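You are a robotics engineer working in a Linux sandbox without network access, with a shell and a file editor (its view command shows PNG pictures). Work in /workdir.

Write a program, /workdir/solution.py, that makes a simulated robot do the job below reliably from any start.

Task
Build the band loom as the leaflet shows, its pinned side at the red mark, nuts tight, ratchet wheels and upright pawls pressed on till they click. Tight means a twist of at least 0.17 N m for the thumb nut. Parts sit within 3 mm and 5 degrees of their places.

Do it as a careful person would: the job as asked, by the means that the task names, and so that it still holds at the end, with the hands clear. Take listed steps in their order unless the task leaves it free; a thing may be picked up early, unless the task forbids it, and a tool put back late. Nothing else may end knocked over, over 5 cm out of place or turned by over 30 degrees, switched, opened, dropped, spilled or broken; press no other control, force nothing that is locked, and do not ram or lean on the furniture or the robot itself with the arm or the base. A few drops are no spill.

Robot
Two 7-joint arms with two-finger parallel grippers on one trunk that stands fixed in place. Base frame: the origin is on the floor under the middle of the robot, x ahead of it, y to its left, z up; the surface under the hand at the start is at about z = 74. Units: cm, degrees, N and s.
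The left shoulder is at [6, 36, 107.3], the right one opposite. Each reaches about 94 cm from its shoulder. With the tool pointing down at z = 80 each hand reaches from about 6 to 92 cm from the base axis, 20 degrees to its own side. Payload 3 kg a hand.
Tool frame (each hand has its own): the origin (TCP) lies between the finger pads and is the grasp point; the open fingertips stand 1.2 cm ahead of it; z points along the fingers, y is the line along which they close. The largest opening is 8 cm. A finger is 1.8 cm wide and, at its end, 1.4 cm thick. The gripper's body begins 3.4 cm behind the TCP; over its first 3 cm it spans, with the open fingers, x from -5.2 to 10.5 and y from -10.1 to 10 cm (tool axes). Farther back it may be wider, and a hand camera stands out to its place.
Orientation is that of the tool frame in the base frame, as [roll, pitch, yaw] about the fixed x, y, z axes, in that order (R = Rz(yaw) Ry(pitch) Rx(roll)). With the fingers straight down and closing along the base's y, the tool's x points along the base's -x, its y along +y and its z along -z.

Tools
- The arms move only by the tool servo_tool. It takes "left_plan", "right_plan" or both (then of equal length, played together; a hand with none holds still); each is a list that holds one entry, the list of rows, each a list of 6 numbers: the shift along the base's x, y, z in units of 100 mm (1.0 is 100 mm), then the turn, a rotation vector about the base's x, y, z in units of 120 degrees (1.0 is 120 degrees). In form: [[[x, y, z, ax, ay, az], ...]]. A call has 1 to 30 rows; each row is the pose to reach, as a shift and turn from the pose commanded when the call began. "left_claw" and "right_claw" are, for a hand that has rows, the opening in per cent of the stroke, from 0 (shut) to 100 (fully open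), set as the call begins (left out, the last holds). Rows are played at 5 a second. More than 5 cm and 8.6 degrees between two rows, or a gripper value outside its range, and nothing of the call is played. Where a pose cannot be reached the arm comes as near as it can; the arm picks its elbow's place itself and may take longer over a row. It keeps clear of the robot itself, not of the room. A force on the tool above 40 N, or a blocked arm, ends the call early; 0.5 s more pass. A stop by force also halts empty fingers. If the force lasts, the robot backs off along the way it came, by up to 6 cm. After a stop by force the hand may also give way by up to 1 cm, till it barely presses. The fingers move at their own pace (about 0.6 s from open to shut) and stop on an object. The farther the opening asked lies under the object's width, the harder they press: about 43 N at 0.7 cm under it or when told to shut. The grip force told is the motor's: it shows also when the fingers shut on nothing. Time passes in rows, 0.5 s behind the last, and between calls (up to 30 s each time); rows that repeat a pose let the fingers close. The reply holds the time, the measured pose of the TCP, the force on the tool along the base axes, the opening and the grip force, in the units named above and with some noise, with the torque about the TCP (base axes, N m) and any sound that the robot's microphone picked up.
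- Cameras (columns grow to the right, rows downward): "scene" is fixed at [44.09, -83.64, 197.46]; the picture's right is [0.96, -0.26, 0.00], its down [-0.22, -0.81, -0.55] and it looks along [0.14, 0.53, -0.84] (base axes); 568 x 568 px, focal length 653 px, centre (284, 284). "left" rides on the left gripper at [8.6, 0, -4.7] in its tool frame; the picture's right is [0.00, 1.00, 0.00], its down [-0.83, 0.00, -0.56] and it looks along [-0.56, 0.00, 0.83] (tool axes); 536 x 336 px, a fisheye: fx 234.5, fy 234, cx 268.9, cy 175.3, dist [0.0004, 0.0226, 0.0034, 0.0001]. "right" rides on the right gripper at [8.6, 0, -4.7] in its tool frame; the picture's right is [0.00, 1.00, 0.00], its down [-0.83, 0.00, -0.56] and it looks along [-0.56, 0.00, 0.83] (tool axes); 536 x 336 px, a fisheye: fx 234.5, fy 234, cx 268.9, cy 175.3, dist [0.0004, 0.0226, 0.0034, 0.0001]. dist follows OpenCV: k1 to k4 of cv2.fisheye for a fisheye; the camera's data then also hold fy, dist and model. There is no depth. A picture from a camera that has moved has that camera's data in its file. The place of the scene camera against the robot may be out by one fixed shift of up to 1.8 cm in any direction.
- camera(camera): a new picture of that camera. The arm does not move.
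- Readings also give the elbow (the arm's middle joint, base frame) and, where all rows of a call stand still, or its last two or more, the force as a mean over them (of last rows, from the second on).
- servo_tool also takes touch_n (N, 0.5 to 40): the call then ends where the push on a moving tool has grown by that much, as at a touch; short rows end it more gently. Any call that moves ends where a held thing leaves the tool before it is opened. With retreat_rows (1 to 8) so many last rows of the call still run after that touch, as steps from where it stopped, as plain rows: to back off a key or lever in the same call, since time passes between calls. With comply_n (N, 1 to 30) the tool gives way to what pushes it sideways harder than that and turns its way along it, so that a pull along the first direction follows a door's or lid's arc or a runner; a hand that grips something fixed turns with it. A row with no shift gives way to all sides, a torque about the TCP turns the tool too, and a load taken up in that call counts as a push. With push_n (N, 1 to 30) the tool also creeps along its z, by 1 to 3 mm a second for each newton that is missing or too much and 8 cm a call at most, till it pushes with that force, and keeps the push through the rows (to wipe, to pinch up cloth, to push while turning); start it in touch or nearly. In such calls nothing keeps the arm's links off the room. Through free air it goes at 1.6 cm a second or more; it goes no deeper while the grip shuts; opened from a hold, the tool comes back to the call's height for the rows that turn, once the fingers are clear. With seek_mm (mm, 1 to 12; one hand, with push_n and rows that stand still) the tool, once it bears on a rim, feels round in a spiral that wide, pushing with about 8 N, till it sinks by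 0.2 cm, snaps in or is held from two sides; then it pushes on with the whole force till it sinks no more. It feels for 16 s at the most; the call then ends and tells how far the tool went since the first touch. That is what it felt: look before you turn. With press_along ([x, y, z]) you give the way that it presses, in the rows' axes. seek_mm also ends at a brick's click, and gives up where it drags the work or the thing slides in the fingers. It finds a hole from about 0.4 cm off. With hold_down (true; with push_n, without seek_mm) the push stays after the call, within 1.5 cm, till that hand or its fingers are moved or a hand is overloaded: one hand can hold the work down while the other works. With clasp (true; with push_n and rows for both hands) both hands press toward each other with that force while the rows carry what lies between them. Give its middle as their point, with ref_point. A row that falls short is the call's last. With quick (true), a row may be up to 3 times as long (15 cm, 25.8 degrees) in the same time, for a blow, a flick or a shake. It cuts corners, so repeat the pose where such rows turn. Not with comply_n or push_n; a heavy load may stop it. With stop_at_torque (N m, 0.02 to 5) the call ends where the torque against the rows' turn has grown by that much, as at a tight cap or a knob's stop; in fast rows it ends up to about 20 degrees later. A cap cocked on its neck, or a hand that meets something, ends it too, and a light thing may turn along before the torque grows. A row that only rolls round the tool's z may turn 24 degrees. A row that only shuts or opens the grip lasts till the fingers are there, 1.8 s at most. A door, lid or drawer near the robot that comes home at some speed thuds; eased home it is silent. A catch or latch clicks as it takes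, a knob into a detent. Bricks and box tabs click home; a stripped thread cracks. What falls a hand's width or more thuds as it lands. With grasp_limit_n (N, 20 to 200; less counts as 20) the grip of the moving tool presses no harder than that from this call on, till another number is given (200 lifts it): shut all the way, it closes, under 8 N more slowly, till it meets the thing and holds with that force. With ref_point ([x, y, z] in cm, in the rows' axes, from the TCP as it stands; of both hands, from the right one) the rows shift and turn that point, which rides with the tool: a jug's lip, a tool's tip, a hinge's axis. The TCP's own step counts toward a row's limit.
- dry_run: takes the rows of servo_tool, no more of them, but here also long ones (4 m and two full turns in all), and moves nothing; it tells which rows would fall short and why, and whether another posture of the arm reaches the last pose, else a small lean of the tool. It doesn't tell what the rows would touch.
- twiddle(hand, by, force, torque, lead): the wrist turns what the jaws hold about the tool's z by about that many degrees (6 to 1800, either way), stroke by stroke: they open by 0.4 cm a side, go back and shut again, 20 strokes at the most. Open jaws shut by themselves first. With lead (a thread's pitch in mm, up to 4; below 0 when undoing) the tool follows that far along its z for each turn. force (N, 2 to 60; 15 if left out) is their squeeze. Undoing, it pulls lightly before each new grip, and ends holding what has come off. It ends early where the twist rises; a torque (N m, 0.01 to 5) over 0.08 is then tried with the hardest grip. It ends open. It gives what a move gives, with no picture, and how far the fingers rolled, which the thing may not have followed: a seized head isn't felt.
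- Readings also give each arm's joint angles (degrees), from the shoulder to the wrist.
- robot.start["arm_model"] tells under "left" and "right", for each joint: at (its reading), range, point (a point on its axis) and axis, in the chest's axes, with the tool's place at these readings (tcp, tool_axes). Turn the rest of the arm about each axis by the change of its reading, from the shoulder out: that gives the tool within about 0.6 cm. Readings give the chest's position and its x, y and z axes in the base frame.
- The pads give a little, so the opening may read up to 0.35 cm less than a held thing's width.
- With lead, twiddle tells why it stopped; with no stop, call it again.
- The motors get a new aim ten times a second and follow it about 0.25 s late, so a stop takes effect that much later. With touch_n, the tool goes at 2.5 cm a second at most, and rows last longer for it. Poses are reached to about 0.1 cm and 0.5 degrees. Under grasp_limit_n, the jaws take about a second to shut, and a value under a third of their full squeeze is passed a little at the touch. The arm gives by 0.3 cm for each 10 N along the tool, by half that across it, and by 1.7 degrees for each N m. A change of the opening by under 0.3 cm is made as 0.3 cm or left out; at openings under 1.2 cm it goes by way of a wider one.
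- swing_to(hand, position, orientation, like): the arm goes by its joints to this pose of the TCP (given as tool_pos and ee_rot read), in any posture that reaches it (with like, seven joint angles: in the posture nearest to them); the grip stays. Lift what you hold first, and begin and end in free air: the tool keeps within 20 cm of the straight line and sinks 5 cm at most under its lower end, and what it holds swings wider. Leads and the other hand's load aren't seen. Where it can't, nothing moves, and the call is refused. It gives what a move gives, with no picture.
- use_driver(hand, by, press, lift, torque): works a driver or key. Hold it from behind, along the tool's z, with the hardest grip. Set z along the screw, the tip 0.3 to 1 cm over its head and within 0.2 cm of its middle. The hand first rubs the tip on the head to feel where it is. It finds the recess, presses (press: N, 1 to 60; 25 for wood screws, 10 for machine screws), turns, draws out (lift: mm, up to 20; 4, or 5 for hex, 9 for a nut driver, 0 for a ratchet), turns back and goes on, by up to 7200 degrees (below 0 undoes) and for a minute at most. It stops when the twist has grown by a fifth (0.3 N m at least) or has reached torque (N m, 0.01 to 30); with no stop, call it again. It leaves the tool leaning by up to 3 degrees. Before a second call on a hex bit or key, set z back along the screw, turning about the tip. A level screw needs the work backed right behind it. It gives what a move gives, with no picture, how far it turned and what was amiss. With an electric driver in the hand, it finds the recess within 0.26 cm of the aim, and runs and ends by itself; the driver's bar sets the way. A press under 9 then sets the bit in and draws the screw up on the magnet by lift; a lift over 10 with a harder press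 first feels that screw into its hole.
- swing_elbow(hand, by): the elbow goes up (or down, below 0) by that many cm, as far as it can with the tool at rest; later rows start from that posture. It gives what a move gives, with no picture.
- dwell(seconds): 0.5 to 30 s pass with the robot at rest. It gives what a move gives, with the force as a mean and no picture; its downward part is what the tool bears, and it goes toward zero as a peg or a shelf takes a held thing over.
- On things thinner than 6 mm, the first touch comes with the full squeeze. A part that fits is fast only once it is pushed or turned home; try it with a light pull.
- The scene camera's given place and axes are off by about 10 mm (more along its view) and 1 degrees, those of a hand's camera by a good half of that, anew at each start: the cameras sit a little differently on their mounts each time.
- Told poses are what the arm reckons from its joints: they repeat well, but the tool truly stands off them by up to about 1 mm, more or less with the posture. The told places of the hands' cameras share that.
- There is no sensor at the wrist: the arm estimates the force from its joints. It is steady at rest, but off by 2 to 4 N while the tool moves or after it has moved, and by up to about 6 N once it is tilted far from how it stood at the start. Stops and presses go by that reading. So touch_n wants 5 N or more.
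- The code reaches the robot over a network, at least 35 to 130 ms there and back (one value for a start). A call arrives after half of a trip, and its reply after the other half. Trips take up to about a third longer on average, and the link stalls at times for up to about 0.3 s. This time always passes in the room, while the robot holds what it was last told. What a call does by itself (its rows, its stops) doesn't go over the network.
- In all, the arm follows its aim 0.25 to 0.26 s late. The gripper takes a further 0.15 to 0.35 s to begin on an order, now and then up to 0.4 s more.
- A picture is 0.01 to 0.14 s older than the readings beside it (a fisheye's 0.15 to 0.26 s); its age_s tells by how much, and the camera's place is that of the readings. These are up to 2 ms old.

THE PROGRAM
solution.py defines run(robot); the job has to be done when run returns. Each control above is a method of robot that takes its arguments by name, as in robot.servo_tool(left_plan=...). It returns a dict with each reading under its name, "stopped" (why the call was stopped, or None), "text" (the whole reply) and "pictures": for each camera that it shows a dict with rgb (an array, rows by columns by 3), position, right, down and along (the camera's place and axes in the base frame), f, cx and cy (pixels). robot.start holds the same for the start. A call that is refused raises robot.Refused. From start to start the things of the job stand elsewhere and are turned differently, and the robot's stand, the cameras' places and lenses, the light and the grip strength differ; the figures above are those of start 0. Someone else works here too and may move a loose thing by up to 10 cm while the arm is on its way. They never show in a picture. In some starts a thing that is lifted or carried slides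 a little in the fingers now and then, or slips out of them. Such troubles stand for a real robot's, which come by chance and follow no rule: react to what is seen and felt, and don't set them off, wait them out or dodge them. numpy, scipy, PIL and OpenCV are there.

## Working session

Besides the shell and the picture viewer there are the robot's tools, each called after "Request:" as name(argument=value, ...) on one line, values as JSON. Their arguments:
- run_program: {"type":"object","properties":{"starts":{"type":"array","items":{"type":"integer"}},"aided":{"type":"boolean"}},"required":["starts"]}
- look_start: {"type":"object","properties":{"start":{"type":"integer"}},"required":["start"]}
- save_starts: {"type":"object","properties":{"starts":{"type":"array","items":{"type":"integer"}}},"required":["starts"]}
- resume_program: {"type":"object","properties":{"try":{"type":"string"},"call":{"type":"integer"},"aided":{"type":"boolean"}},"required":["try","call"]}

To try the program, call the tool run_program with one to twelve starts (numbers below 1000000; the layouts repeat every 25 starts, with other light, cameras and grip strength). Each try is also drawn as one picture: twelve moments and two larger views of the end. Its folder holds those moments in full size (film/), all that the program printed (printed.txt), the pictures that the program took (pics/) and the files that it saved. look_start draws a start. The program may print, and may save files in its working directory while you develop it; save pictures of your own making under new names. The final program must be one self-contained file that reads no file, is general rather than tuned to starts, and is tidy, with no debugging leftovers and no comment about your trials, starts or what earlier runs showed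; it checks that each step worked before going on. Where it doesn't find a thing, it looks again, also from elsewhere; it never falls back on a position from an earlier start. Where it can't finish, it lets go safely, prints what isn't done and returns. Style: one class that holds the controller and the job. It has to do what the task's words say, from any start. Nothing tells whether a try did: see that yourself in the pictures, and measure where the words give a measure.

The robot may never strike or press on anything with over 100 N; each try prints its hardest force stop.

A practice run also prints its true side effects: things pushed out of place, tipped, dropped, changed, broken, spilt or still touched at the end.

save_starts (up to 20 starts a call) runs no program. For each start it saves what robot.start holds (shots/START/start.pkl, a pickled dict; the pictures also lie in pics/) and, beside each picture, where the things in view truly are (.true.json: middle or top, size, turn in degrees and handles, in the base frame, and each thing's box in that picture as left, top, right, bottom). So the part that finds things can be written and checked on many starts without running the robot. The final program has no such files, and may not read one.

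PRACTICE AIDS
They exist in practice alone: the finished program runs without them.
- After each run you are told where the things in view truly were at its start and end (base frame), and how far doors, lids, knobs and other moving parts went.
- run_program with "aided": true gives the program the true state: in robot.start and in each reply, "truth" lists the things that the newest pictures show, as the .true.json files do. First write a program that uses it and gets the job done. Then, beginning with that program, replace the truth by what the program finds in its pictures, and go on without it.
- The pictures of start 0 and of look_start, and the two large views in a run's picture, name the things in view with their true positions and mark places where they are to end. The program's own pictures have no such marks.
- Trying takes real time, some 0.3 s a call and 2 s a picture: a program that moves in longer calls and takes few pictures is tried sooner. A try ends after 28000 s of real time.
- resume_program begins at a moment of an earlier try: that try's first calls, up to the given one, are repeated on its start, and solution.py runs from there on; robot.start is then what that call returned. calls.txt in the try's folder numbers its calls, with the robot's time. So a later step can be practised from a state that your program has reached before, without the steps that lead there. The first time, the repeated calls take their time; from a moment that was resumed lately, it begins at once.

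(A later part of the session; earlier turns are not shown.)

```bash
cd /workdir && wc -l src/* && cat src/h_builder.py
```

```text
    88 src/a_geometry.py
   258 src/b_shapes.py
    46 src/c_camera.py
   176 src/d_fit.py
   247 src/e_find.py
    70 src/f_arms.py
   422 src/g_plan.py
   780 src/h_builder.py
  2087 total

# ---------------------------------------------------------------- the job

# Pairs of lookouts for the two hands: x, y, yaw and lean.
LOOKOUTS = (((57, 50, 0, 0), (57, -22, 0, 0)), ((57, 14, 0, 0), (57, -60, 0, 0)),
            ((72, 8, -180, -18), (74, -52, 180, -18)), ((74, 44, -180, -18), (72, -18, 180, -18)))
PARKING = {"left": pointing_down((48, 47, 105)), "right": pointing_down((48, -47, 105))}
PARKED_POSTURE = [-6, -18, -6, 140, -3, 58, -10]
# Where a hand swings between pointing down and pointing ahead, over the table, and the joint angles for both.
DOWN = {"left": pointing_down((72, 30, 105)), "right": pointing_down((72, -30, 105))}
AHEAD = {"left": pointing_down((74, 14, 104), 180, -90), "right": pointing_down((74, -14, 104), 180, -90)}
DOWN_POSTURE, AHEAD_POSTURE = [3, 21, 2, 93, -1, 66, 6], [51, 23, -31, 115, -149, 45, -11]
WHOLE_TABLE = (48, 99, -76, 70)
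# How far off a part in the fingers may be and how far to search, in the tool's axes: as taken, and after it has slid.
SNUG, SNUG_ROUGH = (0.08, 0.03, 0.05, 0.1, 0.2, 0.2), (0.08, 0.02, 0.05, 0.01, 0.2, 0.1)
SLID, SLID_ROUGH = (0.3, 0.03, 0.3, 0.2, 3, 0.3), (0.25, 0.02, 0.25, 0.01, 2, 0.1)
# The same for a part that has rolled about its bore, in its own axes, and for a part that the other hand holds.
ROLLED, ROLLED_ROUGH = (0.15, 0.08, 0.05, 0.1, 0.1, 3), (0.1, 0.06, 0.05, 0.01, 0.01, 2)
OFFERED, OFFERED_ROUGH = (0.3, 0.3, 0.3, 1, 2, 1), (0.2, 0.2, 0.2, 0.3, 1, 0.3)
# The turns about the bore from which a wheel's teeth and a pawl's tip are sought.
ROLLS = {"wheel": (0, 7.5, -7.5), "pawl": (0, 9, -9, 18, -18, 27, -27, 36, -36)}
# The shifts and tilts in the plane of the pads from which a part that has slid is sought.
SLIDES = [shift(x, 0, z) @ turn(y=tilt) for (x, z), tilt in product(
    ((0, 0), (0, 0.7), (0, 1.4), (0, -0.7), (0.7, 0), (-0.7, 0), (0.7, 0.7), (-0.7, 0.7)), (0, 6, -6, 12, -12))]
# The angle of one stroke on a nut, and the twists (N m) to try for in turn, since weak fingers slip on a tight nut.
STROKE, TWISTS = 280, (0.27, 0.27, 0.27, 0.25, 0.25, 0.23, 0.23, 0.21, 0.21)
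# How far past the touch a hand aims, in turn, to press a part home. The arms give like springs: about 20 to 32 N.
PUSHES = (1.2, 1.7, 2.1)


class LoomBuilder:
    """Finds the parts, slides the base to the table's edge and seats the parts in the leaflet's order."""

    def __init__(self, robot):
        self.robot, self.readings = robot, robot.start
        self.aim = {hand: self.tool(hand) for hand in HANDS}
        self.told = {hand: inverse(self.tool(hand)) @ self.camera_pose(robot.start["pictures"][hand]) for hand in HANDS}
        self.mount = {hand: Record(pose=self.told[hand]) for hand in HANDS}
        self.load = dict.fromkeys(HANDS)
        self.things, self.base, self.table, self.clicked = [], None, None, False

    # ------------------------------------------------------------ arms and cameras

    def tool(self, hand):
        pose = shift(*self.readings[hand + "_tool_pos"])
        pose[:3, :3] = Rotation.from_euler("xyz", self.readings[hand + "_ee_rot"], degrees=True).as_matrix()
        return pose

    def width(self, hand):
        return self.readings[hand + "_width"]

    @staticmethod
    def claws(width, *hands):
        return {hand + "_claw": 12.5 * min(width, OPEN) for hand in hands}

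    def hand_points(self, hand):
        return carry(self.tool(hand), hand_shape(round(self.width(hand), 1)).skin)

    @staticmethod
    def camera_pose(picture):
        pose = shift(*picture["position"])
        pose[:3, :3] = Rotation.from_matrix(np.array([picture[k] for k in ("right", "down", "along")]).T).as_matrix()
        return pose

    def note(self, readings):
        """Takes in a reply: held parts go with their hands."""
        self.readings = readings
        self.clicked |= "snap" in readings["text"] or "click" in readings["text"]
        for hand, load in self.load.items():
            if load:
                load.part.pose = self.tool(hand) @ load.held

    def play(self, paths, rest=0, **options):
        """Leads hands through poses, and tells whether they came to the end unhindered."""
        count = max(map(len, paths.values())) + rest
        paths = {hand: path + path[-1:] * (count - len(path)) for hand, path in paths.items()}
        done = 0
        while done < count:
            rows = {hand: np.array([gap(self.aim[hand], pose) for pose in path[done:done + 30]]) for hand, path in paths.items()}
            wide = np.flatnonzero(np.max([np.linalg.norm(r[:, 3:], axis=1) for r in rows.values()], axis=0) > 165)
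            size = wide[0] if len(wide) else min(30, count - done)
            plans = {hand + "_plan": [(r[:size] / (10, 10, 10, 120, 120, 120)).tolist()] for hand, r in rows.items()}
            self.note(self.robot.servo_tool(**plans, **options))
            done += size
            stopped = self.readings["stopped"]
            for hand, path in paths.items():
                if not stopped and "push_n" not in options:
                    self.aim[hand] = path[done - 1]
                elif "touch_n" in options and "on the row's line" in stopped:
                    way = unit(gap(self.aim[hand], path[done - 1])[:3])
                    self.aim[hand] = moved(self.aim[hand], way * (gap(self.aim[hand], self.tool(hand))[:3] @ way))
                else:
                    self.aim[hand] = self.tool(hand)
            self.check_loads()
            if stopped:
                return False
        return True

    def check_loads(self):
        for hand, load in self.load.items():
            if load and ("(%s hand): the held thing left" % hand in (self.readings["stopped"] or "") or self.width(hand) < load.width - 0.35):
                self.lose(hand)

    def lose(self, hand):
        """Notes that a part has slipped from the fingers. That is felt late, so it is sought a little back along its way."""
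        load, self.load[hand] = self.load[hand], None
        part, back = load.part, (load.origin - load.part.pose)[:2, 3]
        x, y = part.pose[:2, 3] + unit(back) * min(6.0, np.linalg.norm(back) / 2)
        part.pose, part.lost = lying(x, y, heading(part.pose), TABLE + REST[part.kind]), True
        raise RuntimeError("the %s slipped from the fingers" % part.kind)

    def go(self, hand, goal, pace=3.0, rest=0, **options):
        return self.play({hand: stretch_of(hand, self.aim[hand], goal, pace)}, rest, **options)

    def set_fingers(self, width, *hands):
        self.play({hand: [self.aim[hand]] for hand in hands}, **self.claws(width, *hands))

    def raise_elbow(self, hand, slack=0.22):
        """Brings back an elbow that has drifted aside, as it does while the wrist rolls far. Slack is the slope left to its axis."""
        for _ in range(0 if points_ahead(self.aim[hand]) else 4):
            before = self.readings[hand + "_joint angles"][1:3]
            if abs(np.sin(np.radians(before)).prod()) > slack:
                self.note(self.robot.swing_elbow(hand=hand, by=20))
            if abs(self.readings[hand + "_joint angles"][2] - before[1]) < 1:
                return

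    def travel(self, hand, goal, width=None):
        """Takes a hand over the things to a pose."""
        self.raise_elbow(hand)
        load = self.load[hand] and self.load[hand].part
        path = route(hand, self.aim[hand], goal, width or self.width(hand), self.things, load)
        if not self.play({hand: path}, rest=2, **(self.claws(width, hand) if width else {})):
            raise RuntimeError("the %s hand was stopped on its way: %s" % (hand, self.readings["stopped"]))
        if (np.abs(gap(self.tool(hand), goal)) > (2,) * 3 + (10,) * 3).any():
            self.aim[hand] = self.tool(hand)
            raise RuntimeError("the %s hand fell short" % hand)

    def park(self, hand):
        """Takes a hand out of the way, and there unwinds an arm that has got twisted."""
        if np.linalg.norm(gap(self.aim[hand], PARKING[hand])) > 5:
            self.travel(hand, PARKING[hand])
        if np.abs(self.readings[hand + "_joint angles"][:5:2]).max() > 88:
            with suppress(self.robot.Refused):
                self.swing(hand, PARKING[hand], PARKED_POSTURE)

    def swing(self, hand, goal, posture):
        """Goes by the joints to a pose with the fingers pointing ahead or down."""
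        angles = [180, -90, 0] if goal[0, 2] > 0.5 else [180, 0, 180]
        self.note(self.robot.swing_to(hand=hand, position=goal[:3, 3].tolist(), orientation=angles, like=posture))
        self.aim[hand] = self.tool(hand)
        self.check_loads()

    def line_up(self, hand, goal, way, points, slack):
        """Brings the tool to a pose, till some points that ride with it are within a slack of their places.
        It always arrives along the same way, since the joints stick a little."""
        aim = goal
        for _ in range(4):
            self.play({hand: stretch_of(hand, self.aim[hand], moved(aim, -0.8 * way), 2.0) + [moved(aim, -0.4 * way), aim]}, rest=2)
            miss = gap(self.tool(hand), goal)
            ends = miss[:3] + np.cross(np.radians(miss[3:]), points @ goal[:3, :3].T)
            if np.linalg.norm(np.cross(ends, way), axis=1).max() < slack and np.linalg.norm(miss[3:]) < 10 * slack and abs(miss[:3] @ way) < 0.15:
                break
            aim = moved(aim, 0.8 * miss)

    def look(self, hand):
        """A view from a hand's camera. A picture is older than its pose, so it waits till the arm has stopped creeping."""
        for _ in range(3):
            before = self.tool(hand)
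            self.note(self.robot.dwell(seconds=0.5))
            if (np.abs(gap(before, self.tool(hand))) < (0.08,) * 3 + (0.15,) * 3).all():
                break
        picture = self.robot.camera(camera=hand)["pictures"][hand]
        shades = [Record(shape=finger_shade(round(self.width(hand), 1)), pose=self.tool(hand)),
                  Record(shape=hand_shape(round(self.width(OTHER[hand]), 1)), pose=self.tool(OTHER[hand]))]
        image = picture["rgb"].astype(np.float32)
        return Record(rgb=picture["rgb"], image=image, gain=edge_gain(image), dist=np.array(picture["dist"]),
                      focus=np.array([picture["f"], picture["fy"]]), centre=np.array([picture["cx"], picture["cy"]]),
                      tool=self.camera_pose(picture) @ inverse(self.told[hand]), mount=self.mount[hand], shades=shades)

    # ------------------------------------------------------------ knowing where things are

    def group(self, thing):
        """The things that move together with one, the carrier first."""
        carrier = thing.rack or thing
        return [carrier] + [other for other in self.things if other.rack is carrier]

    def look_round(self):
        """Views of the whole table from above."""
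        views = []
        self.play({hand: stretch_of(hand, self.aim[hand], within_reach(hand, moved(self.aim[hand], (105 - self.aim[hand][2, 3]) * UP)))
                   for hand in HANDS})
        for spots in LOOKOUTS:
            goals = {hand: pointing_down((x, y, 105), yaw, lean) for hand, (x, y, yaw, lean) in zip(HANDS, spots)}
            self.play({hand: stretch_of(hand, self.aim[hand], goals[hand]) for hand in HANDS}, rest=2)
            views += [self.look(hand) for hand in HANDS]
        return views

    def find(self, views, kind):
        """Adds the likeliest new thing of a kind, with what stands in it, and gives that group.
        Where few of its edges show at the place of its colours, the next best places are tried too."""
        first, decoys, tries = new_thing(kind, lying(0, 0, 0)), [], []
        group = [first] + [new_thing(inside, first.pose @ offset, first) for inside, offset in RACKED.get(kind, ())]
        for _ in range(3):
            merit, pose = likeliest(views, self.things + decoys, group, WHOLE_TABLE)
            put_at(group, pose)
            share = fit(views, self.things + group, [group], FLAT, ROUGH)[0].share
            tries.append((merit * share, first.pose))
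            decoys += [new_thing(thing.kind, thing.pose) for thing in group]
            if share > 0.5:
                break
        put_at(group, max(tries, key=lambda entry: entry[0])[1])
        self.things += group
        return group

    def survey(self):
        """Finds the table and all things on it, and how the hands' cameras truly sit."""
        views, mounts = self.look_round(), [self.mount[hand] for hand in HANDS]
        for mount, own in zip(mounts, (views[0::2], views[1::2])):
            seat_camera(own)
            mount.table = table_colour(own)
        large = [self.find(views, "base")]
        for mount, own in zip(mounts, (views[0::2], views[1::2])):
            fit(own, self.things, large, FLAT, (0.3, 0.3, 0.01, 0.01, 0.01, 0.7), [mount])
        large += [self.find(views, kind) for kind in ("cradle", "panel rack", "board rack")]
        fit(views, self.things, large, FLAT, None, mounts)
        for group in large:
            fit(views, self.things, [group], FLAT, ROUGH)
        fit(views, self.things, large, FLAT, None, mounts)
        for kind in ["rail", "wheel", "pawl"] * 2 + ["nut"] * 4:
            self.find(views, kind)
        fit(views, self.things, [[thing] for thing in self.things], FLAT, None, mounts)
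        pinned, plain = large[2][1:]
        if pins_seen(views, self.things, plain) > pins_seen(views, self.things, pinned):
            pinned.pose, plain.pose = plain.pose, pinned.pose
        self.base, self.table = large[0][0], table_plan(views, self.things)

    def refit(self, views, thing):
        """Corrects the place of a thing at rest, and tells whether it is about where it was thought to be."""
        members = self.group(thing)
        before = shift(*members[0].pose[:3, 3])
        group, phases = [Record(shape=NO_SHAPE, pose=before)] + members, ROLLS["wheel"] if members[0].kind == "wheel" else (0,)
        found = best_fit(views, self.things, group, [before @ turn(z=phase) for phase in phases], FLAT, ROUGH)
        if found.share > 0.5 and thing.rack and thing.rack.kind == "board rack":
            best_fit(views, self.things, [thing], [thing.pose @ turn(y=lean) for lean in (0, 2, -2)], LEANING, LEANING_ROUGH)
        colour = colour_share(views, self.things, thing)[0]
        if found.share > (0.35 if colour > 0.8 else 0.5) and colour > (0.1 if members[0] is self.base else 0.3):
            return True
        put_at(group, before)
        return False

    def refit_loom(self, views):
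        """Corrects the place of the loom by its base and side panels, since the other parts have play."""
        firm = [thing for thing in self.group(self.base) if thing.kind in ("base", "pinned", "plain")]
        others = [Record(pose=self.base.pose)] + [thing for thing in self.group(self.base) if thing.kind not in ("base", "pinned", "plain")]
< truncated lines 265-506 >
...es = free_places(thing, self.things + ghosts, self.table, (68, 70) if thing.kind == "rail" else thing.pose[:2, 3], 4.5)
            self.set_down(*self.fetch([thing], list(islice(places, 10))))
        raise RuntimeError("the base does not come to the table's edge")

    # ------------------------------------------------------------ seating parts

    def hover(self, hand, seat):
        """Brings the held part before its seat."""
        load = self.load[hand]
        goal = self.base.pose @ seat @ shift(z=ENTRY[load.part.kind] + 1.0) @ inverse(load.held)
        if np.linalg.norm(gap(self.aim[hand], goal)[:3]) > 3:
            self.travel(hand, goal)

    def sight(self, hand, seat):
        """Brings the held part before its seat and measures where both are. From there a rail hides its studs,
        so with a rail the loom is measured from high over its middle."""
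        load = self.load[hand]
        if load.part.kind == "rail":
            self.travel(hand, within_reach(hand, self.base.pose @ shift(z=20) @ inverse(load.held)))
        else:
            self.hover(hand, seat)
        views = [self.look(hand)]
        self.refit_load(hand, views)
        self.refit_loom(views)
        if load.part.kind == "rail":
            self.hover(hand, seat)
            self.refit_load(hand, [self.look(hand)])

    def insert(self, hand, seat):
        """Leads the held part into its seat, feeling round for it if need be. A part that clicks stops a little short."""
        load = self.load[hand]
        part, entry = load.part, ENTRY[load.part.kind]

        def home():
            return (inverse(self.base.pose @ seat) @ part.pose)[2, 3] < (0.5 if part.kind in CLICKING else max(0.3, entry / 10))

        for spiral in (3, 4, 6) * (2 if part.kind == "heddle" else 1):
            self.sight(hand, seat)
            goal = self.base.pose @ seat
            way, others = -goal[:3, 2], cloud([thing for thing in self.things if thing is not part])
            grip = Record(width=load.width, gape=TIGHT_GAPE)
            if load.slid and (part.kind == "rail" or hold_cost(hand, part, goal, inverse(load.held), others, grip, True) == np.inf):
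                raise RuntimeError("the %s has slid in the fingers" % part.kind)
            self.line_up(hand, goal @ shift(z=entry + 0.6) @ inverse(load.held), way, carry(load.held, part.shape.skin * (1, 1, 0)), 0.05)
            start, self.clicked, load.pushed = self.aim[hand], False, True
            self.go(hand, moved(start, way * (entry + 0.75)), 0.25, touch_n=7)
            if not home():
                self.play({hand: [self.aim[hand]] * 3}, seek_mm=spiral, push_n=8 + 4 * (part.kind in CLICKING), press_along=way.tolist())
            if home() or self.clicked and part.kind in CLICKING:
                return
            self.go(hand, moved(start, -0.5 * way), 0.5, rest=2)
        raise RuntimeError("the %s did not go home" % part.kind)

    def loose(self, kind):
        return [thing for thing in self.things if thing.kind == kind and thing.rack is not self.base]

    def leave_seated(self, hand, seat, back=HOVER):
        """Lets go of a part that is in its seat, and gives the part."""
        part = self.load[hand].part
        part.rack, part.pose, part.astray = self.base, self.base.pose @ seat, False
        self.let_go(hand, back)
        return part

    def sits(self, views, part):
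        """Whether a seated part is seen in its seat."""
        seat = inverse(self.base.pose) @ part.pose
        self.refit_loom(views)
        found = fit(views, self.things, [[part]], (0.15, 0.15, 0.15, 2, 2, 3), (0.1, 0.1, 0.1, 0.5, 0.5, 2))[0]
        off, part.pose = gap(np.eye(4), inverse(self.base.pose @ seat) @ part.pose), self.base.pose @ seat
        return found.share > 0.4 and (np.abs(off[:5]) < (0.6, 0.6, 0.6, 5, 5)).all()

    def confirm(self, hand, part):
        """Looks again from two sides at a part that was not seen in its seat. If it isn't there, it is lost."""
        self.park(OTHER[hand])
        if not any(self.sits([self.view_of(hand, part.pose[:3, 3], side, 94)], part) for side in (0, 90)):
            part.rack, part.lost = None, True
            raise RuntimeError("the %s is not in its seat" % part.kind)
        if part.kind in CLICKING and not self.clicked:
            raise RuntimeError("the %s has not clicked" % part.kind)

    def set_in(self, kind, seat):
        hand, _ = self.fetch(self.loose(kind), [self.base.pose @ seat])
        self.insert(hand, seat)
        part = self.leave_seated(hand, seat)
        if not self.sits([self.look(hand)], part):
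            self.confirm(hand, part)

    # ------------------------------------------------------------ nuts

    def take_nut(self, seat):
        """Shuts the nearer hand on the nut that is on a stud. Gives the hand and the nut."""
        centre = (self.base.pose @ seat)[:3, 3]
        nut = min((thing for thing in self.things if thing.kind == "nut"), key=lambda thing: np.linalg.norm(thing.pose[:3, 3] - centre))
        hand = nearer_hand(centre)
        self.park(OTHER[hand])
        hold = inverse(nut.pose) @ over_nut(hand, nut, SPIN_RANGE[hand][1] - 20)
        if not self.grasp(nut, Record(hand=hand, hold=hold, width=WIDTH["nut"])):
            raise RuntimeError("a nut could not be taken to turn it")
        return hand, nut

    def nut_height(self, nut):
        return (inverse(self.base.pose) @ nut.pose)[2, 3] - RAIL_TOP

    def roll_over(self, hand, nut, spin, **options):
        """Rolls the hand over a nut till its last joint stands at an angle."""
        first = arm_of(hand, self.aim[hand]).spin
        rolls = np.linspace(first, spin, int(abs(spin - first) / 23) + 2)
        return self.play({hand: [over_nut(hand, nut, roll) for roll in rolls]}, **options)

    def wind_back(self, hand, nut, spin):
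        """Opens the fingers and rolls them round a nut."""
        self.set_fingers(WIDTH["nut"] + GAPE, hand)
        if not self.roll_over(hand, nut, spin, rest=1):
            raise RuntimeError("the hand cannot turn round a nut")

    def turn_nut(self, hand, nut, angle):
        """Turns a nut clockwise in one stroke. Tells whether no twist stopped that."""
        high = SPIN_RANGE[hand][1] - 20
        if arm_of(hand, self.aim[hand]).spin < high - 10:
            self.wind_back(hand, nut, high)
        if self.width(hand) > WIDTH["nut"] + 0.3:
            self.set_fingers(0, hand)
        if abs(self.width(hand) - WIDTH["nut"]) > 0.3:
            raise RuntimeError("the fingers missed a nut")
        free = self.roll_over(hand, nut, high - angle, stop_at_torque=0.3)
        nut.pose = nut.pose @ shift(z=-min(self.nut_height(nut), PITCH * (high - arm_of(hand, self.tool(hand)).spin) / 360))
        return free

    def run_down(self, kind, seat):
        """Runs a nut nearly down. Tightened alone, it would lever up the rail's other end."""
        hand, nut = self.take_nut(seat)
        for _ in range(16):
            angle = (self.nut_height(nut) - SNUG_NUT) / PITCH * 360
            if angle < 60:
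                return self.let_go(hand)
            self.turn_nut(hand, nut, min(angle, STROKE))
        raise RuntimeError("a nut does not run down")

    def tighten(self, kind, seat):
        """Turns a nut on till the wrist, turning slowly, feels the twist asked for."""
        hand, nut = self.take_nut(seat)
        for twist in TWISTS:
            if self.nut_height(nut) < 0.01:
                self.wind_back(hand, nut, np.mean(SPIN_RANGE[hand]))
                self.note(self.robot.twiddle(hand=hand, by=45, force=50, torque=twist))
                self.aim[hand] = self.tool(hand)
                if "torque asked" in (self.readings["stopped"] or ""):
                    return self.let_go(hand)
            if not (self.turn_nut(hand, nut, STROKE) and self.turn_nut(hand, nut, STROKE)):
                nut.pose = nut.pose @ shift(z=-self.nut_height(nut))
        raise RuntimeError("a nut does not come tight")

    # ------------------------------------------------------------ wheels and pawls

    def push(self, hand, seat, depths):
        """Pushes toward a seat, each time harder, till a click is heard."""
        start, way = self.aim[hand], -(self.base.pose @ seat)[:3, 2]
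        for depth in depths:
            if self.clicked or not self.play({hand: [moved(start, way * depth * share) for share in (0.4, 0.8, 1, 1, 1, 0.5, 0.1)]}):
                return

    def on_its_pin(self, hand, seat):
        """Whether the held part is seen far enough on its pin or axle to be let go."""
        part, views = self.load[hand].part, [self.look(hand)]
        share = self.refit_load(hand, views)
        self.refit_loom(views + [self.look(OTHER[hand])])
        off = gap(np.eye(4), inverse(self.base.pose @ seat) @ part.pose)
        return share > (0.6 if part.kind == "pawl" else 0.4) and (np.abs(off[:5]) < (0.5, 0.5, 0.7, 12, 12)).all()

    def push_with_tips(self, hand, seat, part):
        """Presses a part home with the shut fingertips, since a weak grip slides before it clicks."""
        before = self.aim[hand]
        face = carry(part.pose, UP * part.shape.high[2])
        touching = moved(before, face - carry(before, 1.2 * UP))
        self.set_fingers(0, hand)
        self.go(hand, moved(touching, 1.2 * part.pose[:3, 2]), 1.0, rest=1)
        self.go(hand, moved(touching, -0.3 * part.pose[:3, 2]), 0.25, touch_n=6)
        self.push(hand, seat, PUSHES)
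        self.go(hand, moved(touching, 3.0 * part.pose[:3, 2]), 1.0, rest=2)

    def take_back(self, hand, seat, part):
        """Grips a part again that has not clicked. A pawl's two faces look alike, but it clicks only one way round:
        so it now counts as turned over."""
        points = cloud([thing for thing in self.things if thing is not part])
        takes = holds(part, self.base.pose @ seat, points, choices_for(part.kind, [hand])).values()
        take = min(takes, key=lambda hold: hold.cost, default=None)
        if take and self.close_on(part, take):
            self.load_up(part, Record(take=take, leave=take), part.pose)
            if part.kind == "pawl":
                self.load[hand].held = self.load[hand].held @ shift(z=part.shape.high[2]) @ turn(x=180)
        raise RuntimeError("the %s has not clicked" % part.kind)

    def press_on(self, kind, seat):
        """One hand presses a part on from the front, while the other holds the loom by the rail behind it."""
        rail = max((thing for thing in self.things if thing.kind == "rail"), key=lambda thing: thing.pose[0, 3])
        backing = plan_backing(rail, self.base.pose @ seat, self.things)
        hand, _ = self.fetch(self.loose(kind), [self.base.pose @ seat], [OTHER[holder] for holder in backing])
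        holder = OTHER[hand]
        self.travel(hand, DOWN[hand])
        self.swing(hand, AHEAD[hand], AHEAD_POSTURE)
        self.hover(hand, seat)
        if not self.grasp(rail, backing[holder]):
            raise RuntimeError("the loom could not be held")
        self.insert(hand, seat)
        self.push(hand, seat, PUSHES[:2])
        if not self.clicked and not self.on_its_pin(hand, seat):
            raise RuntimeError("the %s is not on its pin" % kind)
        part = self.leave_seated(hand, seat, 3.0)
        if not self.clicked:
            self.push_with_tips(hand, seat, part)
        if not self.clicked:
            self.take_back(hand, seat, part)
        self.let_go(holder)
        sits = self.sits([self.look(side) for side in HANDS], part)
        self.clear_hands()
        if not sits:
            self.confirm(hand, part)

    # ------------------------------------------------------------ the whole job

    def put_away(self, hand):
        """Leaves the held part on a free place of the table. Where it may not stand firm, it counts as lost."""
        part, hold = self.load[hand].part, inverse(self.load[hand].held)
        places = list(islice(free_places(part, self.things, self.table, self.base.pose[:2, 3] + (10, 0), 3.5), 200))
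        rest = plan_rest(hand, part, hold, self.width(hand), self.things, places)
        self.set_down(hand, rest)
        part.lost = part.kind == "heddle" or abs(rest[2, 2]) < 0.999

    def clear_hands(self):
        """Empties the hands and takes them out of the way, from wherever they are."""
        for hand in sorted(HANDS, key=lambda side: not points_ahead(self.aim[side])):
            if points_ahead(self.aim[hand]):
                self.go(hand, self.aim[hand] @ shift(z=-2.5), 0.5)
            elif not self.load[hand] and self.aim[hand][2, 3] < 95:
                self.let_go(hand)
                self.go(hand, within_reach(hand, moved(self.aim[hand], max(0.0, 96 - self.aim[hand][2, 3]) * UP)))
        for hand in sorted(HANDS, key=lambda side: (points_ahead(self.aim[side]), bool(self.load[side]))):
            if points_ahead(self.aim[hand]):
                self.travel(hand, AHEAD[hand])
                self.swing(hand, DOWN[hand], DOWN_POSTURE)
            if self.load[hand]:
                self.put_away(hand)
            self.park(hand)

    def recover(self):
        """After a mishap: clears the hands, looks for what is lost and looks at the loom."""
        self.clear_hands()
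        for part in self.things:
            if part.lost:
                self.find_part(part)
        self.find_again("right", self.base, moved_away=False)

    def succeeds(self, action, *arguments):
        try:
            action(*arguments)
        except (RuntimeError, self.robot.Refused) as mishap:
            print("Mishap: %s." % mishap)
            return False
        return True

    def attempt(self, *task):
        """Does one task, trying again after mishaps. Tells whether it is done."""
        return self.succeeds(*task) or any(self.succeeds(self.recover) and self.succeeds(*task) for _ in range(5))

    def assemble(self, action, kind, seat):
        """Does one of the leaflet's steps. If an earlier attempt has left a part in the seat, that is only checked."""
        work = {"set in": self.set_in, "run down": self.run_down, "tighten": self.tighten, "press on": self.press_on}[action]
        seated = [thing for thing in self.group(self.base) if thing.kind == kind and np.allclose(thing.pose, self.base.pose @ seat, atol=0.01)]
        if seated and action in ("set in", "press on"):
            self.confirm(nearer_hand(seated[0].pose[:3, 3]), seated[0])
        else:
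            work(kind, seat)

    def build(self):
        left = list(STEPS)
        if self.succeeds(self.survey) and self.attempt(self.prepare_site):
            while left and self.attempt(self.assemble, *left[0]):
                left.pop(0)
        if not self.succeeds(self.clear_hands):
            self.succeeds(self.clear_hands)
        print("Not done: %s." % ", ".join("%s %s" % step[:2] for step in left) if left else "The loom is built.")


def run(robot):
    LoomBuilder(robot).build()
```

```bash
cd /workdir && sed -n 252,500p src/h_builder.py
```

```text
        """Corrects the place of the loom by its base and side panels, since the other parts have play."""
        firm = [thing for thing in self.group(self.base) if thing.kind in ("base", "pinned", "plain")]
        others = [Record(pose=self.base.pose)] + [thing for thing in self.group(self.base) if thing.kind not in ("base", "pinned", "plain")]
        found = fit(views, self.things, [firm], (0.3, 0.3, 0.04, 0.04, 0.04, 0.7), (0.25, 0.25, 0.01, 0.01, 0.01, 0.6))[0]
        put_at(others, self.base.pose)
        if found.share < 0.4:
            raise RuntimeError("the loom is not where it was")

    def view_of(self, hand, point, side, height):
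        """A view of a point from a height. The side is the camera's bearing, from the robot's side toward the hand's own."""
        tool = pointing_down((*point[:2], height), bearing(hand, point) + (side if hand == "right" else -side))
        self.travel(hand, clear_above(hand, tool @ shift(x=0.25 * (height - TABLE)), self.width(hand), self.things))
        return self.look(hand)

    def find_again(self, hand, thing, moved_away=True):
        """Looks for the base, a rack or what stands in them: round its old place from three sides, then all over the table."""
        group, views = self.group(thing), []
        others = [other for other in self.things if all(other is not member for member in group)]
        (x, y), reach = group[0].pose[:2, 3], 13 + np.linalg.norm(group[0].shape.high[:2])
        self.park(OTHER[hand])
        for side in (0, 60, -60, None):
            if side is None:
                views, box = self.look_round(), WHOLE_TABLE
            else:
                views, box = views + [self.view_of(hand, (x, y), side, 99)], (x - reach, x + reach, y - reach, y + reach)
            if not moved_away and self.refit(views, thing):
                return
            put_at(group, likeliest(views, others, group, box)[1])
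            if self.refit(views, thing):
                return
        if thing.kind not in WIDTH:
            raise RuntimeError("the %s cannot be found" % thing.kind)
        self.find_part(thing)

    def find_part(self, part):
        """Looks for a part that may lie anyhow: round its place, then all over the table, and closely where it shows."""
        others, (x, y) = [thing for thing in self.things if thing is not part], part.pose[:2, 3]
        reach, part.rack, part.lost = 14 + np.linalg.norm(part.shape.high[:2]), None, True
        for box in ((x - reach, x + reach, y - reach, y + reach), WHOLE_TABLE):
            hand = nearer_hand(part.pose[:3, 3])
            self.park(OTHER[hand])
            views = self.look_round() if box is WHOLE_TABLE else [self.view_of(hand, (x, y), side, 98) for side in (-90, 10, 130)]
            part.pose = likeliest_pose(views, others, part, box, self.table)
            centre = carry(part.pose, part.shape.centre)
            hand = nearer_hand(centre)
            self.park(OTHER[hand])
            views += [self.view_of(hand, centre, side, centre[2] + 10) for side in (180, 70, -40)]
            size = 4 + np.linalg.norm(part.shape.high - part.shape.low) / 2
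            box = centre[0] - size, centre[0] + size, centre[1] - size, centre[1] + size
            part.pose = likeliest_pose(views, others, part, box, self.table)
            if fit_fallen(views, self.things, part) > 0.45 and colour_share(views, self.things, part)[0] > 0.35:
                part.lost, part.astray = False, True
                return
        raise RuntimeError("the %s cannot be found" % part.kind)

    def refit_load(self, hand, views):
        """Corrects where the held part sits in the fingers, and notes if it has slid, rolled or tilted in them.
        Gives the share of its edges that were found."""
        load, tool = self.load[hand], self.tool(hand)
        part, rolls = load.part, ROLLS.get(load.part.kind, (0,))

        def fitted(poses, spread, rough):
            """The best fit from some poses: its share and the pose. Only a push drives a part deeper into the hand."""
            tries = []
            for part.pose in poses:
                share = fit(views, self.things, [[Record(shape=NO_SHAPE, pose=tool), part]], spread, rough)[0].share
                if len(rolls) > 1:
                    pose = part.pose
                    fit(views, self.things, [[part]], ROLLED, ROLLED_ROUGH)
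                    part.pose = pose @ turn(z=heading(inverse(pose) @ part.pose))
                    share = fit(views, self.things, [[Record(shape=NO_SHAPE, pose=tool), part]], SNUG)[0].share
                deeper = -(inverse(tool) @ part.pose @ inverse(load.held))[2, 3]
                tries.append((share * (load.pushed or deeper < 0.3), part.pose))
            return max(tries, key=lambda entry: entry[0])

        poses = [part.pose @ turn(z=roll) for roll in rolls]
        share, pose = fitted(poses, SNUG, SNUG_ROUGH)
        for _ in range(3):
            starts = [pose] if share > 0.75 else [tool @ slide @ inverse(tool) @ start for slide, start in product(SLIDES, poses)]
            better, slid = fitted(starts, SLID, SLID_ROUGH)
            if better < share + 0.08:
                break
            share, pose, poses = better, slid, [slid]
        part.pose, before, load.held = pose, load.held, inverse(tool) @ pose
        load.slid |= (np.abs(gap(np.eye(4), load.held @ inverse(before))) > (0.45,) * 3 + (3,) * 3).any()
        return share

    # ------------------------------------------------------------ taking and leaving

    def grasp(self, part, take):
        """Shuts a hand on a part. Tells whether it has it. From right above it, a rail's ends and the length of a
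        thin part are hard to see, so these are first viewed from aside."""
        hand, opening, views = take.hand, min(take.width + GAPE, OPEN), []
        over = part.pose @ take.hold @ shift(z=-HOVER)
        if part.rack is None and part.kind in ("rail", "board", "heddle", "pinned", "plain"):
            sideways = np.copysign(55, np.mean(SPIN_RANGE[hand]) - arm_of(hand, over).spin)
            aside = over @ shift(x=9) if part.kind == "rail" else moved(over, np.array([0, 0, 2, 0, 0, sideways]))
            self.travel(hand, clear_above(hand, aside, opening, self.things), opening)
            views.append(self.look(hand))
        if forearm_room(hand, part.pose @ take.hold, cloud(self.things)) < 2.9:
            self.travel(hand, within_reach(hand, moved(over, 5 * UP)), opening)
            self.raise_elbow(hand, 0.04)
        self.travel(hand, over, opening)
        return self.refit(views + [self.look(hand)], part) and self.close_on(part, take)

    def close_on(self, part, take):
        """From just before a part, goes on with the fingers as wide as there is room, and shuts them. Tells whether it has it."""
        hand, tool = take.hand, part.pose @ take.hold
        points = np.vstack([cloud(self.things), self.hand_points(OTHER[hand])])
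        opening = max((min(take.width + gape, OPEN) for gape in (2.6, 1.8, GAPE, TIGHT_GAPE)),
                      key=lambda width: min(room(hand_shape(round(width, 1)), tool @ shift(z=-back), points) for back in (0, 1.5, 3)))
        self.go(hand, tool @ shift(z=-HOVER), **self.claws(opening, hand))
        self.line_up(hand, tool @ shift(z=-3), tool[:3, 2], np.zeros((1, 3)), 0.15)
        if self.go(hand, self.aim[hand] @ shift(z=3), 0.4, touch_n=9) or np.linalg.norm(gap(self.tool(hand), tool)[:3]) < 0.3:
            self.set_fingers(0, hand)
            if -0.4 < self.width(hand) - take.width < 0.25:
                return True
            self.set_fingers(opening, hand)
        self.go(hand, tool @ shift(z=-HOVER))
        return False

    def load_up(self, part, plan, origin):
        """Notes that a hand has a part. The fingers have squared it up, except in the plane of their pads."""
        hand = plan.take.hand
        off = gap(inverse(plan.take.hold), inverse(self.tool(hand)) @ part.pose) * (1, 0, 1, 0, 1, 0)
        self.load[hand] = Record(part=part, held=moved(inverse(plan.leave.hold), off), width=self.width(hand), origin=origin,
                                 slid=False, pushed=False)
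        part.rack, part.misses = None, []

    def pick(self, part, plan):
        """Takes a part and lifts it out of what it stands in. Tells whether that worked; if not, it looks for the part anew."""
        hand = plan.take.hand
        self.park(OTHER[hand])
        part.misses.append((hand, part.pose @ plan.take.hold))
        if not self.grasp(part, plan.take):
            if part.rack:
                self.find_again(hand, part)
            else:
                self.find_part(part)
            return False
        self.load_up(part, plan, part.pose)
        self.go(hand, moved(self.aim[hand], 2.5 * UP), 0.8)
        return True

    def take_over(self, part, plan):
        """One hand offers the part that it holds, and the other takes it."""
        hand, giver, opening = plan.take.hand, OTHER[plan.take.hand], min(plan.take.width + GAPE, OPEN)
        self.travel(giver, plan.first.goal @ inverse(self.load[giver].held))
        self.refit_load(giver, [self.look(giver)])
        tool = part.pose @ plan.take.hold
        if room(hand_shape(round(opening, 1)), tool, self.hand_points(giver)) < 0.1:
            raise RuntimeError("the %s has slid in the fingers" % part.kind)
        self.travel(hand, tool @ shift(z=-STANDOFF), opening)
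        self.go(hand, tool @ shift(z=-HOVER), 2.0, rest=2)
        fit([self.look(hand)], self.things, [[Record(shape=NO_SHAPE, pose=self.tool(giver)), part]], OFFERED, OFFERED_ROUGH)
        self.load[giver].held = inverse(self.tool(giver)) @ part.pose
        if not self.close_on(part, plan.take):
            self.go(hand, tool @ shift(z=-STANDOFF))
            raise RuntimeError("the %s could not be taken over" % part.kind)
        self.load_up(part, plan, self.load[giver].origin)
        self.let_go(giver, STANDOFF)
        self.park(giver)

    def let_go(self, hand, back=HOVER):
        """Opens the fingers a little and draws them off the part."""
        self.load[hand] = None
        self.set_fingers(self.width(hand) + GAPE + 0.1, hand)
        self.go(hand, self.aim[hand] @ shift(z=-back), 1.5, rest=2)

    def set_down(self, hand, goal):
        """Stands the held part on the table."""
        load = self.load[hand]
        self.travel(hand, moved(goal, 2 * UP) @ inverse(load.held))
        self.refit_load(hand, [self.look(hand)])
        self.go(hand, moved(goal, 1.5 * UP) @ inverse(load.held))
        self.go(hand, moved(goal, -0.2 * UP) @ inverse(load.held), 0.25, touch_n=6)
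        self.let_go(hand)
        load.part.pose, load.part.astray = goal, False

    def drag(self, part):
        """With shut fingers on its top, draws a part away from what leaves no room to take it."""
        plan = plan_drag(part, self.things, self.table)
        if plan is None:
            raise RuntimeError("the %s is out of reach" % part.kind)
        hand, tool, way = plan
        self.park(OTHER[hand])
        self.travel(hand, moved(tool, 2 * UP), 0.01)
        self.go(hand, moved(tool, -0.6 * UP), 0.25, touch_n=6)
        self.go(hand, moved(self.aim[hand], way), 0.5, push_n=6, press_along=[0, 0, -1])
        self.go(hand, moved(self.aim[hand], 5 * UP), 1.5, **self.claws(OPEN, hand))
        self.find_part(part)

    def fetch(self, parts, goals, hands=HANDS):
        """Takes one of some parts, first of all one that has gone astray, in a grip that serves at one of some goals.
        Gives the hand and that goal."""
        for _ in range(8):
            near = np.array([self.base.pose[0, 3] + 8, self.base.pose[1, 3] / 2])
            plans = [(plan_carry(part, goals, self.things, free_places(part, self.things, self.table, near), hands), part) for part in parts]
            plan, part = min(plans, key=lambda pair: (pair[0] is None, not pair[1].astray, pair[0] and pair[0].cost))
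            if plan is None:
                self.drag(part)
            elif self.pick(part, plan.first or plan):
                if plan.first:
                    self.take_over(part, plan)
                if any(plan.goal is goal for goal in goals):
                    return plan.take.hand, plan.goal
                self.set_down(plan.take.hand, plan.goal)
        raise RuntimeError("no %s could be taken" % parts[0].kind)

    # ------------------------------------------------------------ the building site

    def slide_base(self, path):
        """Draws the base along the first part of a path, with each hand on a stud."""
        leg, grips_ = plan_slide(path, [thing for thing in self.things if thing is not self.base])
        if not leg:
            raise RuntimeError("the base cannot be drawn to the table's edge")
        for hand in HANDS:
            self.park(hand)
        for hand in HANDS:
            self.travel(hand, self.base.pose @ grips_[hand] @ shift(z=-HOVER), 2.5)
        if not self.refit([self.look(hand) for hand in HANDS], self.base):
            return self.find_again("right", self.base)
        self.play({hand: stretch_of(hand, self.aim[hand], self.base.pose @ grips_[hand], 0.8) for hand in HANDS}, touch_n=9)
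        self.set_fingers(0, *HANDS)
        leg = slide_of(self.base.pose, leg[1]) + leg[2:]
        self.play({hand: [pose @ grips_[hand] for pose in leg] for hand in HANDS}, rest=1)
        self.base.pose = min(leg, key=lambda pose: sum(np.abs(gap(pose @ grips_[hand], self.tool(hand))).sum() for hand in HANDS))
        self.set_fingers(2.5, *HANDS)
        self.play({hand: stretch_of(hand, self.aim[hand], self.aim[hand] @ shift(z=-HOVER), 1.5) for hand in HANDS}, rest=2)
        if not self.refit([self.look(hand) for hand in HANDS], self.base):
            self.find_again("right", self.base)

    def prepare_site(self):
        """Brings the base to the table's edge, red mark to the front, where both hands can work all round it."""
        for _ in range(12):
            path = plan_site(self.base, self.things, self.table)
            if (np.abs(gap(self.base.pose, path[-1])) < (0.6, 2.5, 9, 9, 9, 2)).all():
                return
            loose = [thing for thing in self.things if thing.kind in WIDTH and thing.rack is None]
            in_way = [thing for thing in loose if min(footprint_room(self.base, pose, cloud([thing])) for pose in path) < 2.9]
            if not in_way:
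                self.slide_base(path)
                continue
            thing, ghosts = in_way[0], [new_thing("base", pose) for pose in path[::-3]]
            places = free_places(thing, self.things + ghosts, self.table, (68, 70) if thing.kind == "rail" else thing.pose[:2, 3], 4.5)
            self.set_down(*self.fetch([thing], list(islice(places, 10))))
        raise RuntimeError("the base does not come to the table's edge")

    # ------------------------------------------------------------ seating parts
```

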